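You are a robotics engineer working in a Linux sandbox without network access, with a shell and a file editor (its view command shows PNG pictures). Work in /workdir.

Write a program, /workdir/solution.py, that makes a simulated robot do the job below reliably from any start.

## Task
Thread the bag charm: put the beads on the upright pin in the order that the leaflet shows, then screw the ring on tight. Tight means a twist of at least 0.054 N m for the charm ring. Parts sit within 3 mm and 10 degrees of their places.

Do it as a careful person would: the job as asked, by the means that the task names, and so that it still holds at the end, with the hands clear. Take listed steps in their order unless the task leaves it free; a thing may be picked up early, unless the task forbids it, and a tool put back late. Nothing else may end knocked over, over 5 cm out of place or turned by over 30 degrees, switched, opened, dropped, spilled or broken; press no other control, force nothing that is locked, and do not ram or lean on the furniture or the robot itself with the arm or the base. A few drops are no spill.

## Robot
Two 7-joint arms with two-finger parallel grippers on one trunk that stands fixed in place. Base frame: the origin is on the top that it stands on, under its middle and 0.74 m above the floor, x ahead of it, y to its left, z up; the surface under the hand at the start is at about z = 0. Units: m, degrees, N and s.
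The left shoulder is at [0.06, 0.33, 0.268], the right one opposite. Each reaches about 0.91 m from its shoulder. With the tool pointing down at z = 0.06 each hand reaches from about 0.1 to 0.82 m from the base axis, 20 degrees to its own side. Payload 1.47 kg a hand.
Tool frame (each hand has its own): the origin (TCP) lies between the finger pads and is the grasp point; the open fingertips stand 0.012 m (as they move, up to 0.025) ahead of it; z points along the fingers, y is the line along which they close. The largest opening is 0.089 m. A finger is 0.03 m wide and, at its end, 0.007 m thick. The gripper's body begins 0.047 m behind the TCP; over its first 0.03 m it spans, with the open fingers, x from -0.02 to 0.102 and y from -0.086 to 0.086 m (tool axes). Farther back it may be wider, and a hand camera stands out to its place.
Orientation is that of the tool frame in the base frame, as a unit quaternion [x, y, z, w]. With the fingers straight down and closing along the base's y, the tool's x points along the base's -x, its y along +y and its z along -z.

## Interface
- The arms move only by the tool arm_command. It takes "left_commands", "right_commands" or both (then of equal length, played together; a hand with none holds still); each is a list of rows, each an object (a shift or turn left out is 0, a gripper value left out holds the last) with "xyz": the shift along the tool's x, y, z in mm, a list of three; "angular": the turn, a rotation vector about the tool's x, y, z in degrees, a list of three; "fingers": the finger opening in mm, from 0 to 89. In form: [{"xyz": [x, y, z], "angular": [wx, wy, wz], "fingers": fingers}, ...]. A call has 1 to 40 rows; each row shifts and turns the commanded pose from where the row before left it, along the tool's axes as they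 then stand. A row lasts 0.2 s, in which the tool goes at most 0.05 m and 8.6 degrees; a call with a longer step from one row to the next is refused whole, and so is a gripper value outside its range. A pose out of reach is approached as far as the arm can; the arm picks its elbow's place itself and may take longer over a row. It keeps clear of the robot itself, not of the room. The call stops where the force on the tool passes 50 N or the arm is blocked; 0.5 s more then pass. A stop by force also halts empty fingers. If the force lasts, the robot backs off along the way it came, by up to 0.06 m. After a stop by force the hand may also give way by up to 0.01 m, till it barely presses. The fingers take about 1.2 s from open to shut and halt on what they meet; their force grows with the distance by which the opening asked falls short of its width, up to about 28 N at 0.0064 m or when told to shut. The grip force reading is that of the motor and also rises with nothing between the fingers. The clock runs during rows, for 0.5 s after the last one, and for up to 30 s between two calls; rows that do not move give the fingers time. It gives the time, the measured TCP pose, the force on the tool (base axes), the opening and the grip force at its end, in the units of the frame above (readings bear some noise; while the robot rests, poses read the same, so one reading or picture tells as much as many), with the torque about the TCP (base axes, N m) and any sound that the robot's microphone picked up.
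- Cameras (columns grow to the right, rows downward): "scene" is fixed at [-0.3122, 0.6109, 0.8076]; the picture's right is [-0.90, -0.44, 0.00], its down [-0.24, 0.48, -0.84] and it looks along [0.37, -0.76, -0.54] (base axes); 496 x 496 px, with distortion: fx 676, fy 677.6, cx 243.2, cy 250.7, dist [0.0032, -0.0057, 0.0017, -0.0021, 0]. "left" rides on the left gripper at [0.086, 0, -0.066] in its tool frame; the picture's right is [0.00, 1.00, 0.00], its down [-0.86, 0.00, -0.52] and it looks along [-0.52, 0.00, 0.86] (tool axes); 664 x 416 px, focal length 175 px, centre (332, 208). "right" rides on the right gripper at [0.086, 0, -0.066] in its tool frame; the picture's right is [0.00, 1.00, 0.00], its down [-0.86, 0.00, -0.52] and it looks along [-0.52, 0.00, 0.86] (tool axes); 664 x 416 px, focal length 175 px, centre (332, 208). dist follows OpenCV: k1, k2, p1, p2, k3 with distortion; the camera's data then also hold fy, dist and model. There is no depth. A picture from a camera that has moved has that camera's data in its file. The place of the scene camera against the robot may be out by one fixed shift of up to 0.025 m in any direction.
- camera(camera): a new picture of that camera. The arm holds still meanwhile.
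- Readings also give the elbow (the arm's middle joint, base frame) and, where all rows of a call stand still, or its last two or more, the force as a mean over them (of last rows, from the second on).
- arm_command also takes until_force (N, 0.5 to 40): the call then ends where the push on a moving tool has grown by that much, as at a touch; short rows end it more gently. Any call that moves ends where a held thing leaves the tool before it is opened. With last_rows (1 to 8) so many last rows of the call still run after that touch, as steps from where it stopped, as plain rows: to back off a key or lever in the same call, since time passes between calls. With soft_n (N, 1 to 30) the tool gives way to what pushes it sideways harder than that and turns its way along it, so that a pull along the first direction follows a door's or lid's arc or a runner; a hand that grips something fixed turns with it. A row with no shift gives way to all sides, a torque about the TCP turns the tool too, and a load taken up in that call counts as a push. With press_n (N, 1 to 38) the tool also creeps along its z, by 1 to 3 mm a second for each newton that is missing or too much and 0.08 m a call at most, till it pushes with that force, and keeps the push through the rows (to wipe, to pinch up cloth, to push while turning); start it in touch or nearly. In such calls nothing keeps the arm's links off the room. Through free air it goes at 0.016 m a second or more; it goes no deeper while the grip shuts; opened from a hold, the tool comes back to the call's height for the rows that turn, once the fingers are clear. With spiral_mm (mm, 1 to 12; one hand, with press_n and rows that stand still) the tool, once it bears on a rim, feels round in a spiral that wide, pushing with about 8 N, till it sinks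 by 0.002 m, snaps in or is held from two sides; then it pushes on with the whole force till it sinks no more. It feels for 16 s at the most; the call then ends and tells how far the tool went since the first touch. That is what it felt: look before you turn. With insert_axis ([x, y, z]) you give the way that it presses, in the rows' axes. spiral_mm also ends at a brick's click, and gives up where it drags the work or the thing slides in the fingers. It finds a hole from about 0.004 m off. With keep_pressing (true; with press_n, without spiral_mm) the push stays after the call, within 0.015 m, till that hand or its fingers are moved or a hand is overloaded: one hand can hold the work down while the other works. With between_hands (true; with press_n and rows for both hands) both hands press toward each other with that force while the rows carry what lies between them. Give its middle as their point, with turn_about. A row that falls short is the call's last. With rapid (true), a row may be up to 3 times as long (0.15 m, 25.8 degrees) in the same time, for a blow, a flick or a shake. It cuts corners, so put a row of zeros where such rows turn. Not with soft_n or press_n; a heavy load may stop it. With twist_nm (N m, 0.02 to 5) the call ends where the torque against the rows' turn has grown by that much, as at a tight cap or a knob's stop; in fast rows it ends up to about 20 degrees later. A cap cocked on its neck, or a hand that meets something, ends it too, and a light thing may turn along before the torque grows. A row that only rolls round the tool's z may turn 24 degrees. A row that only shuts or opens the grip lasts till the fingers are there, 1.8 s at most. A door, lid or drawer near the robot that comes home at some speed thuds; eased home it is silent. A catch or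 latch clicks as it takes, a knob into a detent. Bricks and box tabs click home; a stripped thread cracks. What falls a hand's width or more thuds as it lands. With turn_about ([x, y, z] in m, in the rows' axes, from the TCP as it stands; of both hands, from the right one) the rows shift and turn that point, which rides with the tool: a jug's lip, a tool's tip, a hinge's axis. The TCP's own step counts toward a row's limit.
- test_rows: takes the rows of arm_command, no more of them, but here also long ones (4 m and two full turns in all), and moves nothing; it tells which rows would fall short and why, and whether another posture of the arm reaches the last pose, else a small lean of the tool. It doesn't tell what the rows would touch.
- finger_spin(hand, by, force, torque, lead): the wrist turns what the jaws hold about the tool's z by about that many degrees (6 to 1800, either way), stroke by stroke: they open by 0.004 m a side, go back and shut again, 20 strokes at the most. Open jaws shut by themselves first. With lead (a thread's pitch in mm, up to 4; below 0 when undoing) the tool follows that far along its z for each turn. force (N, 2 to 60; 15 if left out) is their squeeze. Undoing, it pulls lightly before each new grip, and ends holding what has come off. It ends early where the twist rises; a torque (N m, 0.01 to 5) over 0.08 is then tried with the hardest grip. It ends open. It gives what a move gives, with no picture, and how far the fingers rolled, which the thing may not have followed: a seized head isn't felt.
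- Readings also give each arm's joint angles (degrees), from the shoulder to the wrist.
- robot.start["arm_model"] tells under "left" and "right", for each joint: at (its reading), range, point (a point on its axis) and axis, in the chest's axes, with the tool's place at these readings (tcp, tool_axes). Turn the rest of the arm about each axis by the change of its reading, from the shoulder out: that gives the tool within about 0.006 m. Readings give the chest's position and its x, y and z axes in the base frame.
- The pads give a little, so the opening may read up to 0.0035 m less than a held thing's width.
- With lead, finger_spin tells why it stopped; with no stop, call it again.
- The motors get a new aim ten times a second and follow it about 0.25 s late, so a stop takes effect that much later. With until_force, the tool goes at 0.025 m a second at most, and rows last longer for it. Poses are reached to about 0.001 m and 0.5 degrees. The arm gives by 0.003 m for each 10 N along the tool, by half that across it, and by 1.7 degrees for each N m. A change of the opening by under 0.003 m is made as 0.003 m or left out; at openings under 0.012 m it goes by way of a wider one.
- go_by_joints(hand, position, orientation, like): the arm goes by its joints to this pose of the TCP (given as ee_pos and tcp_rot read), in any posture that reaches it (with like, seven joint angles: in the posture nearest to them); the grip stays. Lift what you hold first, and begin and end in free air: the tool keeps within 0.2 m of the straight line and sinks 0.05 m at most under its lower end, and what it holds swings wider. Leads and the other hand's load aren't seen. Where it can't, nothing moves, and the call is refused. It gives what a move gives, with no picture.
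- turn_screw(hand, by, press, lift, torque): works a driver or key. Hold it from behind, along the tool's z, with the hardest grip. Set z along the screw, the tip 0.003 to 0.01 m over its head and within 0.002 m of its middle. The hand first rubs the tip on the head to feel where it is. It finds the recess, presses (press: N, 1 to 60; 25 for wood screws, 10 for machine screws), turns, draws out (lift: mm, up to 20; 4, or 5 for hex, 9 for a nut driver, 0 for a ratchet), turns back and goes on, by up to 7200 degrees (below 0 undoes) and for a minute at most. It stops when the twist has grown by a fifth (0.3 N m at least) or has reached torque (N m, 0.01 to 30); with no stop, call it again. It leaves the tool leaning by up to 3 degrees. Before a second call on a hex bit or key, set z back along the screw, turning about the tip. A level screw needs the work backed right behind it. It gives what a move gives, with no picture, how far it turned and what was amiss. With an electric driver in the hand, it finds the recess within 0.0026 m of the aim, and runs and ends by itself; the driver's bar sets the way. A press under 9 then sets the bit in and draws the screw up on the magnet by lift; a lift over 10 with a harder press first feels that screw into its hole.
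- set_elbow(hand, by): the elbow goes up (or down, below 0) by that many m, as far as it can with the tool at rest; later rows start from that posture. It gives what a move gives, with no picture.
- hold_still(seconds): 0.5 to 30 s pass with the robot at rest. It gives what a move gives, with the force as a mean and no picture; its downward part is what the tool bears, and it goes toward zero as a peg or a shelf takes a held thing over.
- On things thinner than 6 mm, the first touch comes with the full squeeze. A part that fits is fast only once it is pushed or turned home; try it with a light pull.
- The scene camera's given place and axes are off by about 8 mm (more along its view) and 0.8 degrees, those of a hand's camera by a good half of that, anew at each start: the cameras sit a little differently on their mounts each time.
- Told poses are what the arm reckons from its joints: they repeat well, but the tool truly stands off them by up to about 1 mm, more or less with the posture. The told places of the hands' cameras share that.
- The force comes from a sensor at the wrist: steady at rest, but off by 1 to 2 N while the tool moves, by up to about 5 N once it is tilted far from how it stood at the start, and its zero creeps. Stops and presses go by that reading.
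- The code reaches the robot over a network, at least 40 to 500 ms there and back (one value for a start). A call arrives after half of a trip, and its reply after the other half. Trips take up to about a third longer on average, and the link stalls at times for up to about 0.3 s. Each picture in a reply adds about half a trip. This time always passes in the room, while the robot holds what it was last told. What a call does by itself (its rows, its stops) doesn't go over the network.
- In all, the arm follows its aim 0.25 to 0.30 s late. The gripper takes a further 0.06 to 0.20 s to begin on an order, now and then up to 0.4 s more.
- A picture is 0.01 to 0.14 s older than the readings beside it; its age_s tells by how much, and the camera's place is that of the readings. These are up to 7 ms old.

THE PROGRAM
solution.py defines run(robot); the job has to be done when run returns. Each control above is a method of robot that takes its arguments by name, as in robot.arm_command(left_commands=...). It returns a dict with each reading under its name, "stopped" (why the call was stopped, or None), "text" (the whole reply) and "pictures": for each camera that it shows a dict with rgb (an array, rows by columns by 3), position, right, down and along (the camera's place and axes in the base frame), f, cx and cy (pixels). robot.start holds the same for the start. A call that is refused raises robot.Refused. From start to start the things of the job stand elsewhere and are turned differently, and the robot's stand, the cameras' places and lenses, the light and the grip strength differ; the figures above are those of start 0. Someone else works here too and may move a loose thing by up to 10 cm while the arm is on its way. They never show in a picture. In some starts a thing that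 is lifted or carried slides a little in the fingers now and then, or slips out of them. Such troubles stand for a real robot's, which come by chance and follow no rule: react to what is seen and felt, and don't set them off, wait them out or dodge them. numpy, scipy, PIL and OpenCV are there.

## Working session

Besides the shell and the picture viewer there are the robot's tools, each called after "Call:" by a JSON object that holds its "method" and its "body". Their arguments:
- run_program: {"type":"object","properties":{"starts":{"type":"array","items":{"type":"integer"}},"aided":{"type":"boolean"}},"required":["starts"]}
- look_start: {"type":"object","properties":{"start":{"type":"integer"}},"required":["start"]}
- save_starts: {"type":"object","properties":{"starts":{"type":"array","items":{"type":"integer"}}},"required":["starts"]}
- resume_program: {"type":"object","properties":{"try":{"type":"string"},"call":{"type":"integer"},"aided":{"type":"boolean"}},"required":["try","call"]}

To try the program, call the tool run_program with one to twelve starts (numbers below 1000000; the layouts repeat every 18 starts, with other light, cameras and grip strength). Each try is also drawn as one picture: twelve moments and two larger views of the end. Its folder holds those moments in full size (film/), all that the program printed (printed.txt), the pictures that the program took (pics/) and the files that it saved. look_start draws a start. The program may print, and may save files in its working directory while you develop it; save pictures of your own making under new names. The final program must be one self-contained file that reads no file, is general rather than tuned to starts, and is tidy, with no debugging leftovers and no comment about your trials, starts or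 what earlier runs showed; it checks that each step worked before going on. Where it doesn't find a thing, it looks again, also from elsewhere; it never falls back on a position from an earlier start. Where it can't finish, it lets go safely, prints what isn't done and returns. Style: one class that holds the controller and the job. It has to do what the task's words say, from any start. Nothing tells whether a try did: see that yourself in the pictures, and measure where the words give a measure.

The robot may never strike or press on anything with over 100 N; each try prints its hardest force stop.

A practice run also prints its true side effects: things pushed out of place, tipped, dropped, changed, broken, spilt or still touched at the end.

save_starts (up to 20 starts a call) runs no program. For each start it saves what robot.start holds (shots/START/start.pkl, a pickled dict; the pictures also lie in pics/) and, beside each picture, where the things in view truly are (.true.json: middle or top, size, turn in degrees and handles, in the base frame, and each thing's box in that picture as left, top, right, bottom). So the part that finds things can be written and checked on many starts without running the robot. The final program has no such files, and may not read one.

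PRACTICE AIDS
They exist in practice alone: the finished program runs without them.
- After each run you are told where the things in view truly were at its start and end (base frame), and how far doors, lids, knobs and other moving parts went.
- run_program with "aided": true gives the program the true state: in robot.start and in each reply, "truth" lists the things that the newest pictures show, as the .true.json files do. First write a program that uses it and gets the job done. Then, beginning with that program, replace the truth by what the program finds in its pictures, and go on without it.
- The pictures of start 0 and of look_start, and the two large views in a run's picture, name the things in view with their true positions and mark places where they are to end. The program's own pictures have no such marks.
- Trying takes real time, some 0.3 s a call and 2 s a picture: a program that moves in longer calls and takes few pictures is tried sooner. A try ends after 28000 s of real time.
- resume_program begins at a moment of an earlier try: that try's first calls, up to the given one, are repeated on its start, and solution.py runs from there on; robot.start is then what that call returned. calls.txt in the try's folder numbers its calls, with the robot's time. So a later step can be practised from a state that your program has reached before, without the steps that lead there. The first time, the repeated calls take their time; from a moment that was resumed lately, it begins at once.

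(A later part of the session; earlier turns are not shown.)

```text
truly, at the end (base frame, m): gold flat bead middle [0.263, -0.158, 0.004], turned 93.0 degrees; teal round bead middle [0.176, -0.289, 0.048], turned -67.0 degrees; white round bead middle [0.176, -0.289, 0.062], turned -139.0 degrees; pink square bead middle [0.176, -0.289, 0.075], turned 0.0 degrees; purple round bead middle [0.176, -0.289, 0.089], turned -117.0 degrees; white round bead middle [0.177, -0.29, 0.103], turned -44.0 degrees; red round bead middle [0.096, -0.269, 0.007], turned -101.0 degrees; gold flat bead middle [0.175, -0.29, 0.037], turned -50.0 degrees; charm ring middle [0.19, -0.384, 0.022], turned -100.0 degrees; charm pin middle [0.176, -0.29, 0.073], turned -90.0 degrees; bag charm leaflet middle [0.392, -0.224, 0.133], turned -81.0 degrees; black round bead middle [0.156, -0.19, 0.013], turned -90.0 degrees; manicure tray leaflet middle [0.485, 0.48, 0.133], turned -90.0 degrees; yellow square bead middle [0.156, -0.44, 0.013], turned -90.0 degrees; mascara carton middle [0.206, -0.62, 0.009], turned -87.0 degrees; powder compact middle [0.086, -0.62, 0.009], turned -90.0 degrees
truly, parts that move: pink gift box right front ear turns from 90 (shut) to 0 (open) degrees: -0 at the start, -0 to -0 on the way, -0 at the end; pink gift box wall top turns from 90 (shut) to 0 (open) degrees: -0 at the start, -0 to -0 on the way, -0 at the end; pink gift box inner wall turns from 90 (shut) to 0 (open) degrees: -0 at the start, -0 to -0 on the way, -0 at the end; pink gift box front wall turns from 90 (shut) to 0 (open) degrees: -0 at the start, -0 to -0 on the way, -0 at the end; pink gift box right side turns from 90 (shut) to 0 (open) degrees: -0 at the start, -0 to -0 on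 the way, -0 at the end; pink gift box left front ear turns from 90 (shut) to 0 (open) degrees: -0 at the start, -0 to -0 on the way, -0 at the end; pink gift box left side turns from 90 (shut) to 0 (open) degrees: -0 at the start, -0 to -0 on the way, -0 at the end; pink gift box right back ear turns from 90 (shut) to 0 (open) degrees: 0 at the start, 0 to 0 on the way, 0 at the end
3 looks True 11 parts
[SLIP gold pick w0.0] [search gold 2] gold r 1 ; [move white l45 t0/0] [no teal m0 t0/0] teal r 1 ; white r 1 ; pink r 1 ; purple r 1 ; white r 1 ; [SLIP red pick w0.0] [search red 3] [no red m1 t90/90] [no red m1 t90/90 x2] [no red TRIED m1 t90/90] [search red 4] [no red TRIED m0 t90/90 x1] [no red m1 t90/90 x2] [no red m0 t90/90] [no red m0 t90/90] [search red 4] [no red m0 t90/90] [no red m0 t90/90] [no red m0 t90/90] [no red m0 t90/90] [search red 4] [no red m0 t90/90] [no red m0 t90/90] [no red m0 t90/90] [no red m0 t90/90] [search red 4] [no red m0 t90/90] [no red m0 t90/90] [no red m0 t90/90] [no red m0 t90/90] [search red 4] [no red m0 t90/90] [no red m0 t90/90] [no red m0 t90/90] [no red m0 t90/90] [search red 4] [no red m0 t90/90] [no red m0 t90/90] [no red m0 t90/90] [no red m0 t90/90] [search red 4] [no red m0 t90/90] [no red m0 t90/90] [no red m0 t90/90] [no red m0 t90/90] [search red 4] [no red m0 t90/90] [no red m0 t90/90] [no red m0 t90/90] [no red m0 t90/90] [search red 4] [no red m0 t90/90] [no red m0 t90/90] [no red m0 t90/90] [no red m0 t90/90] on(self.needed[0])
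    ~~~~~~~~~~~^^^^^^^^^^^^^^^^
  File "solution.py", line 1507, in put_on
    raise RuntimeError(f"the {kind} part could not be put on the pin")
RuntimeError: the red part could not be put on the pin

start 33: the program ran to its end; ended at 1034 s after 452 calls; force stops 0; side effects: none; picture: runs/029_start33/film.png
truly, at the start (base frame, m): gold flat bead middle [0.188, -0.147, 0.01], turned -93.0 degrees; teal round bead middle [0.117, -0.399, 0.013], turned -88.0 degrees; pink square bead middle [0.216, -0.438, 0.013], turned -100.0 degrees; white round bead middle [0.152, -0.379, 0.013], turned -86.0 degrees; red round bead middle [0.202, -0.182, 0.013], turned -88.0 degrees; gold flat bead middle [0.12, -0.431, 0.01], turned -87.0 degrees; charm ring middle [0.19, -0.383, 0.022], turned -92.0 degrees; pink gift box right front ear middle [0.047, -0.776, 0.002], turned to -0.0 degrees (shut 90.0, open 0.0); pink gift box wall top middle [0.156, -0.743, 0.002], turned to -0.0 degrees (shut 90.0, open 0.0); pink gift box inner wall middle [0.156, -0.713, 0.002], turned to -0.0 degrees (shut 90.0, open 0.0); powder compact middle [0.086, -0.62, 0.009], turned -90.0 degrees; pink gift box front wall middle [0.156, -0.774, 0.002], turned to -0.0 degrees (shut 90.0, open 0.0); pink gift box right side middle [0.047, -0.868, 0.002], turned to -0.0 degrees (shut 90.0, open 0.0); bag charm leaflet middle [0.407, -0.199, 0.133], turned -76.0 degrees; mascara carton middle [0.206, -0.62, 0.009], turned -87.0 degrees; pink gift box middle [0.156, -0.868, 0.002], turned 180.0 degrees
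truly, at the end (base frame, m): teal round bead middle [0.176, -0.29, 0.048], turned -44.0 degrees; white round bead middle [0.176, -0.29, 0.062], turned -106.0 degrees; pink square bead middle [0.176, -0.289, 0.075], turned -92.0 degrees; purple round bead middle [0.175, -0.29, 0.089], turned -92.0 degrees; white round bead middle [0.176, -0.289, 0.103], turned -83.0 degrees; red round bead middle [0.176, -0.29, 0.117], turned -82.0 degrees; gold flat bead middle [0.176, -0.291, 0.128], turned -15.0 degrees; charm ring middle [0.176, -0.29, 0.15], turned -28.0 degrees; charm pin middle [0.176, -0.29, 0.073], turned -91.0 degrees; black round bead middle [0.156, -0.19, 0.013], turned -90.0 degrees; yellow square bead middle [0.156, -0.44, 0.013], turned -90.0 degrees; bag charm leaflet middle [0.407, -0.199, 0.133], turned -76.0 degrees; mascara carton middle [0.206, -0.62, 0.009], turned -87.0 degrees; powder compact middle [0.086, -0.62, 0.009], turned -90.0 degrees
truly, parts that move: pink gift box right front ear turns from 90 (shut) to 0 (open) degrees: -0 at the start, -0 to -0 on the way, -0 at the end; pink gift box wall top turns from 90 (shut) to 0 (open) degrees: -0 at the start, -0 to -0 on the way, -0 at the end; pink gift box inner wall turns from 90 (shut) to 0 (open) degrees: -0 at the start, -0 to -0 on the way, -0 at the end; pink gift box front wall turns from 90 (shut) to 0 (open) degrees: -0 at the start, -0 to -0 on the way, -0 at the end; pink gift box right side turns from 90 (shut) to 0 (open) degrees: -0 at the start, -0 to -0 on the way, -0 at the end; pink gift box left front ear turns from 90 (shut) to 0 (open) degrees: -0 at the start, -0 to -0 on the way, -0 at the end
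4 looks True 12 parts
gold l 1 ; [move ring l45 t0/0] [no white m1 t0/0] [no teal m1 t0/0] teal r 1 ; white r 1 ; pink r 1 ; purple l 1 ; white r 1 ; red r 1 ; gold r 2 ; ring r 1 ; s16:0.05 s17:0.17 Done: the beads are on the pin, and the ring bore a twist of 0.17 N m.
DONE 1034.0 wall 2023 cpu 56

start 34: the program ran to its end; ended at 1181 s after 498 calls; force stops 0; side effects: none; picture: runs/029_start34/film.png
truly, at the start (base frame, m): gold flat bead middle [0.191, -0.136, 0.01], turned -104.0 degrees; teal round bead middle [0.109, -0.398, 0.013], turned -85.0 degrees; white round bead middle [0.128, -0.138, 0.013], turned -85.0 degrees; pink square bead middle [0.211, -0.427, 0.013], turned -85.0 degrees; purple round bead middle [0.097, -0.175, 0.013], turned -83.0 degrees; white round bead middle [0.141, -0.401, 0.013], turned -82.0 degrees; red round bead middle [0.216, -0.195, 0.013], turned -86.0 degrees; gold flat bead middle [0.108, -0.454, 0.01], turned -93.0 degrees; charm ring middle [0.191, -0.382, 0.022], turned -76.0 degrees; pink gift box right front ear middle [0.047, -0.776, 0.002], turned to -0.0 degrees (shut 90.0, open 0.0); pink gift box wall top middle [0.156, -0.743, 0.002], turned to -0.0 degrees (shut 90.0, open 0.0); pink gift box inner wall middle [0.156, -0.713, 0.002], turned to -0.0 degrees (shut 90.0, open 0.0); powder compact middle [0.086, -0.62, 0.009], turned -90.0 degrees; pink gift box front wall middle [0.156, -0.774, 0.002], turned to -0.0 degrees (shut 90.0, open 0.0); pink gift box right side middle [0.047, -0.868, 0.002], turned to -0.0 degrees (shut 90.0, open 0.0); mascara carton middle [0.206, -0.62, 0.009], turned -87.0 degrees
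truly, at the end (base frame, m): gold flat bead middle [0.176, -0.29, 0.128], turned 172.0 degrees; teal round bead middle [0.177, -0.29, 0.048], turned -51.0 degrees; white round bead middle [0.176, -0.289, 0.062], turned -59.0 degrees; pink square bead middle [0.176, -0.29, 0.075], turned 1.0 degrees; purple round bead middle [0.176, -0.29, 0.089], turned -103.0 degrees; white round bead middle [0.176, -0.29, 0.103], turned -40.0 degrees; red round bead middle [0.176, -0.29, 0.117], turned -76.0 degrees; gold flat bead middle [0.176, -0.289, 0.037], turned -127.0 degrees; charm ring middle [0.176, -0.29, 0.15], turned -12.0 degrees; charm pin middle [0.176, -0.29, 0.073], turned -91.0 degrees; black round bead middle [0.156, -0.19, 0.013], turned -90.0 degrees; yellow square bead middle [0.156, -0.44, 0.013], turned -90.0 degrees; bag charm leaflet middle [0.454, -0.239, 0.133], turned -84.0 degrees; mascara carton middle [0.206, -0.62, 0.009], turned -87.0 degrees; powder compact middle [0.086, -0.62, 0.009], turned -90.0 degrees
truly, parts that move: pink gift box right front ear turns from 90 (shut) to 0 (open) degrees: -0 at the start, -0 to -0 on the way, -0 at the end; pink gift box wall top turns from 90 (shut) to 0 (open) degrees: -0 at the start, -0 to -0 on the way, -0 at the end; pink gift box inner wall turns from 90 (shut) to 0 (open) degrees: -0 at the start, -0 to -0 on the way, -0 at the end; pink gift box front wall turns from 90 (shut) to 0 (open) degrees: -0 at the start, -0 to -0 on the way, -0 at the end; pink gift box right side turns from 90 (shut) to 0 (open) degrees: -0 at the start, -0 to -0 on the way, -0 at the end; pink gift box left front ear turns from 90 (shut) to 0 (open) degrees: -0 at the start, -0 to -0 on the way, -0 at the end
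5 looks True 11 parts
[no gold TRIED m3 t0/0] [no gold m0 t0/?] [no white m1 t0/0] [search gold 4] [SLIP gold thread/caught w0.0] [move white l45 t0/0] [no teal m1 t0/0] teal r 1 ; white l 1 ; pink r 1 ; purple r 1 ; [no gold m2 t0/0] white r 1 ; red r 1 ; gold r 1 ; ring r 1 ; s16:0.06 s17:0.10 Done: the beads are on the pin, and the ring bore a twist of 0.10 N m.
DONE 1181.0 wall 2068 cpu 65

start 35: the program ran to its end; ended at 984 s after 428 calls; force stops 0; side effects: none; picture: runs/029_start35/film.png
truly, at the start (base frame, m): gold flat bead middle [0.198, -0.139, 0.01], turned -100.0 degrees; teal round bead middle [0.113, -0.413, 0.013], turned -100.0 degrees; white round bead middle [0.134, -0.132, 0.013], turned -100.0 degrees; pink square bead middle [0.192, -0.44, 0.013], turned -84.0 degrees; purple round bead middle [0.092, -0.187, 0.013], turned -97.0 degrees; white round bead middle [0.145, -0.384, 0.013], turned -81.0 degrees; red round bead middle [0.197, -0.194, 0.013], turned -122.0 degrees; gold flat bead middle [0.109, -0.452, 0.01], turned -96.0 degrees; charm ring middle [0.187, -0.395, 0.022], turned -83.0 degrees; bag charm leaflet middle [0.438, -0.247, 0.133], turned -103.0 degrees; pink gift box right front ear middle [0.047, -0.776, 0.002], turned to -0.0 degrees (shut 90.0, open 0.0); pink gift box wall top middle [0.156, -0.743, 0.002], turned to -0.0 degrees (shut 90.0, open 0.0); powder compact middle [0.086, -0.62, 0.009], turned -90.0 degrees; pink gift box inner wall middle [0.156, -0.713, 0.002], turned to -0.0 degrees (shut 90.0, open 0.0); pink gift box front wall middle [0.156, -0.774, 0.002], turned to -0.0 degrees (shut 90.0, open 0.0); pink gift box right side middle [0.047, -0.868, 0.002], turned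 to -0.0 degrees (shut 90.0, open 0.0)
truly, at the end (base frame, m): gold flat bead middle [0.176, -0.289, 0.037], turned -57.0 degrees; teal round bead middle [0.176, -0.29, 0.048], turned -75.0 degrees; white round bead middle [0.176, -0.29, 0.062], turned -124.0 degrees; pink square bead middle [0.176, -0.29, 0.075], turned 89.0 degrees; purple round bead middle [0.176, -0.29, 0.089], turned -109.0 degrees; white round bead middle [0.176, -0.29, 0.103], turned -99.0 degrees; red round bead middle [0.176, -0.289, 0.117], turned -92.0 degrees; gold flat bead middle [0.176, -0.289, 0.128], turned -63.0 degrees; charm ring middle [0.176, -0.29, 0.15], turned -8.0 degrees; charm pin middle [0.176, -0.29, 0.073], turned -91.0 degrees; black round bead middle [0.156, -0.19, 0.013], turned -90.0 degrees; yellow square bead middle [0.156, -0.44, 0.013], turned -90.0 degrees; bag charm leaflet middle [0.438, -0.247, 0.133], turned -103.0 degrees; mascara carton middle [0.206, -0.62, 0.009], turned -87.0 degrees; powder compact middle [0.086, -0.62, 0.009], turned -90.0 degrees
truly, parts that move: pink gift box right front ear turns from 90 (shut) to 0 (open) degrees: -0 at the start, -0 to -0 on the way, -0 at the end; pink gift box wall top turns from 90 (shut) to 0 (open) degrees: -0 at the start, -0 to -0 on the way, -0 at the end; pink gift box inner wall turns from 90 (shut) to 0 (open) degrees: -0 at the start, -0 to -0 on the way, -0 at the end; pink gift box front wall turns from 90 (shut) to 0 (open) degrees: -0 at the start, -0 to -0 on the way, -0 at the end; pink gift box right side turns from 90 (shut) to 0 (open) degrees: -0 at the start, -0 to -0 on the way, -0 at the end; pink gift box left front ear turns from 90 (shut) to 0 (open) degrees: -0 at the start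, -0 to -0 on the way, -0 at the end
3 looks True 11 parts
gold l 1 ; teal r 1 ; white r 1 ; pink r 1 ; purple r 1 ; white r 1 ; red l 1 ; gold r 1 ; ring r 1 ; s17:0.06 s18:0.24 Done: the beads are on the pin, and the ring bore a twist of 0.24 N m.
DONE 983.8 wall 2073 cpu 33

start 37: the program ran to its end; ended at 984 s after 449 calls; force stops 0; side effects: none; picture: runs/029_start37/film.png
truly, at the start (base frame, m): gold flat bead middle [0.447, 0.186, 0.01], turned 63.0 degrees; teal round bead middle [0.633, 0.342, 0.013], turned 51.0 degrees; white round bead middle [0.398, 0.214, 0.013], turned 59.0 degrees; pink square bead middle [0.587, 0.468, 0.013], turned 44.0 degrees; purple round bead middle [0.486, 0.218, 0.013], turned 45.0 degrees; white round bead middle [0.603, 0.394, 0.013], turned 45.0 degrees; red round bead middle [0.398, 0.274, 0.013], turned 49.0 degrees; gold flat bead middle [0.65, 0.382, 0.01], turned 47.0 degrees; charm ring middle [0.56, 0.412, 0.022], turned 43.0 degrees; bag charm leaflet middle [0.334, 0.491, 0.133], turned 40.0 degrees; charm pin middle [0.504, 0.33, 0.073], turned 45.0 degrees; black round bead middle [0.448, 0.245, 0.013], turned 45.0 degrees; yellow square bead middle [0.624, 0.422, 0.013], turned 45.0 degrees; nail buffer block middle [0.338, -0.083, 0.045], turned 45.0 degrees
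truly, at the end (base frame, m): gold flat bead middle [0.505, 0.33, 0.037], turned 83.0 degrees; teal round bead middle [0.504, 0.33, 0.048], turned 3.0 degrees; white round bead middle [0.504, 0.33, 0.062], turned 147.0 degrees; pink square bead middle [0.504, 0.33, 0.075], turned 48.0 degrees; purple round bead middle [0.504, 0.33, 0.089], turned 53.0 degrees; white round bead middle [0.504, 0.33, 0.103], turned 17.0 degrees; red round bead middle [0.504, 0.33, 0.117], turned 54.0 degrees; gold flat bead middle [0.504, 0.331, 0.128], turned 71.0 degrees; charm ring middle [0.504, 0.33, 0.15], turned 53.0 degrees; charm pin middle [0.504, 0.33, 0.073], turned 44.0 degrees; black round bead middle [0.448, 0.245, 0.013], turned 45.0 degrees; bag charm leaflet middle [0.334, 0.491, 0.133], turned 40.0 degrees; yellow square bead middle [0.624, 0.422, 0.013], turned 45.0 degrees; mascara carton middle [0.716, 0.585, 0.009], turned 48.0 degrees; powder compact middle [0.801, 0.5, 0.009], turned 45.0 degrees
truly, parts that move: pink gift box inner wall turns from 90 (shut) to 0 (open) degrees: -0 at the start, -0 to -0 on the way, -0 at the end; pink gift box wall top turns from 90 (shut) to 0 (open) degrees: -0 at the start, -0 to -0 on the way, -0 at the end
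3 looks True 11 parts
gold l 1 ; teal l 1 ; white l 1 ; pink l 1 ; purple l 1 ; [no white TRIED m1 t0/0] [no white m0 t0/?] [search white 1] white l 1 ; red l 1 ; gold l 1 ; ring l 1 ; s17:0.06 s18:0.14 Done: the beads are on the pin, and the ring bore a twist of 0.14 N m.
DONE 983.4 wall 1731 cpu 39

start 25: the program ran to its end; ended at 73 s after 43 calls; force stops 0; side effects: none; picture: runs/029_start25/film.png
truly, at the start (base frame, m): gold flat bead middle [0.191, -0.138, 0.01], turned -89.0 degrees; teal round bead middle [0.124, -0.398, 0.013], turned -85.0 degrees; white round bead middle [0.116, -0.154, 0.013], turned -85.0 degrees; pink square bead middle [0.215, -0.44, 0.013], turned -78.0 degrees; purple round bead middle [0.116, -0.193, 0.013], turned -95.0 degrees; white round bead middle [0.161, -0.38, 0.013], turned -99.0 degrees; red round bead middle [0.191, -0.189, 0.013], turned -90.0 degrees; gold flat bead middle [0.112, -0.434, 0.01], turned -114.0 degrees; charm ring middle [0.199, -0.381, 0.022], turned -79.0 degrees; pink gift box right front ear middle [0.047, -0.776, 0.002], turned to -0.0 degrees (shut 90.0, open 0.0); pink gift box wall top middle [0.156, -0.743, 0.002], turned to -0.0 degrees (shut 90.0, open 0.0); pink gift box inner wall middle [0.156, -0.713, 0.002], turned to -0.0 degrees (shut 90.0, open 0.0); powder compact middle [0.086, -0.62, 0.009], turned -90.0 degrees; bag charm leaflet middle [0.351, -0.198, 0.133], turned -86.0 degrees; pink gift box front wall middle [0.156, -0.774, 0.002], turned to -0.0 degrees (shut 90.0, open 0.0); pink gift box right side middle [0.047, -0.868, 0.002], turned to -0.0 degrees (shut 90.0, open 0.0)
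truly, at the end (base frame, m): gold flat bead middle [0.191, -0.138, 0.01], turned -89.0 degrees; white round bead middle [0.116, -0.154, 0.013], turned -85.0 degrees; pink square bead middle [0.215, -0.44, 0.013], turned -78.0 degrees; purple round bead middle [0.116, -0.193, 0.013], turned -95.0 degrees; white round bead middle [0.161, -0.38, 0.013], turned -99.0 degrees; red round bead middle [0.191, -0.189, 0.013], turned -90.0 degrees; charm ring middle [0.199, -0.381, 0.022], turned -79.0 degrees; bag charm leaflet middle [0.351, -0.198, 0.133], turned -86.0 degrees; black round bead middle [0.156, -0.19, 0.013], turned -90.0 degrees; nail buffer block middle [0.002, 0.12, 0.045], turned -90.0 degrees; pink polish bottle middle [0.002, 0.19, 0.035], turned -90.0 degrees; charm pin middle [0.176, -0.29, 0.073], turned -90.0 degrees
truly, parts that move: pink gift box right front ear turns from 90 (shut) to 0 (open) degrees: -0 at the start, -0 to -0 on the way, -0 at the end; pink gift box wall top turns from 90 (shut) to 0 (open) degrees: -0 at the start, -0 to -0 on the way, -0 at the end; pink gift box inner wall turns from 90 (shut) to 0 (open) degrees: -0 at the start, -0 to -0 on the way, -0 at the end; pink gift box front wall turns from 90 (shut) to 0 (open) degrees: -0 at the start, -0 to -0 on the way, -0 at the end; pink gift box right side turns from 90 (shut) to 0 (open) degrees: -0 at the start, -0 to -0 on the way, -0 at the end; pink gift box left front ear turns from 90 (shut) to 0 (open) degrees: -0 at the start, -0 to -0 on the way, -0 at the end
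','pink','purple','white','red','gold'] or o,len(s.parts),'parts'); return o
  File "solution.py", line 1004, in survey
    raise RuntimeError("the leaflet could not be read")
RuntimeError: the leaflet could not be read
```

```bash
cd /workdir; cat runs/029_start25/printed.txt | head -80; ls runs/029_start25 runs/029_start25/pics | head -80; wc -l src/*
```

```text
','pink','purple','white','red','gold'] or o,len(s.parts),'parts'); return o
  File "solution.py", line 1004, in survey
    raise RuntimeError("the leaflet could not be read")
RuntimeError: the leaflet could not be read

runs/029_start25:
calls.txt
film
film.png
log.pkl
pics
printed.txt
solution.py
trace.txt

runs/029_start25/pics:
000_left.json
000_left.png
000_right.json
000_right.png
000_scene.json
000_scene.png
011_right.json
011_right.png
019_left.json
019_left.png
022_left.json
022_left.png
026_left.json
026_left.png
031_left.json
031_left.png
037_right.json
037_right.png
046_right.json
046_right.png
052_left.json
052_left.png
053_left.json
053_left.png
  108 src/a_head.py
  381 src/b_plan.py
  447 src/c_see.py
  594 src/d_job.py
    8 src/z_run.py
 1538 total
```

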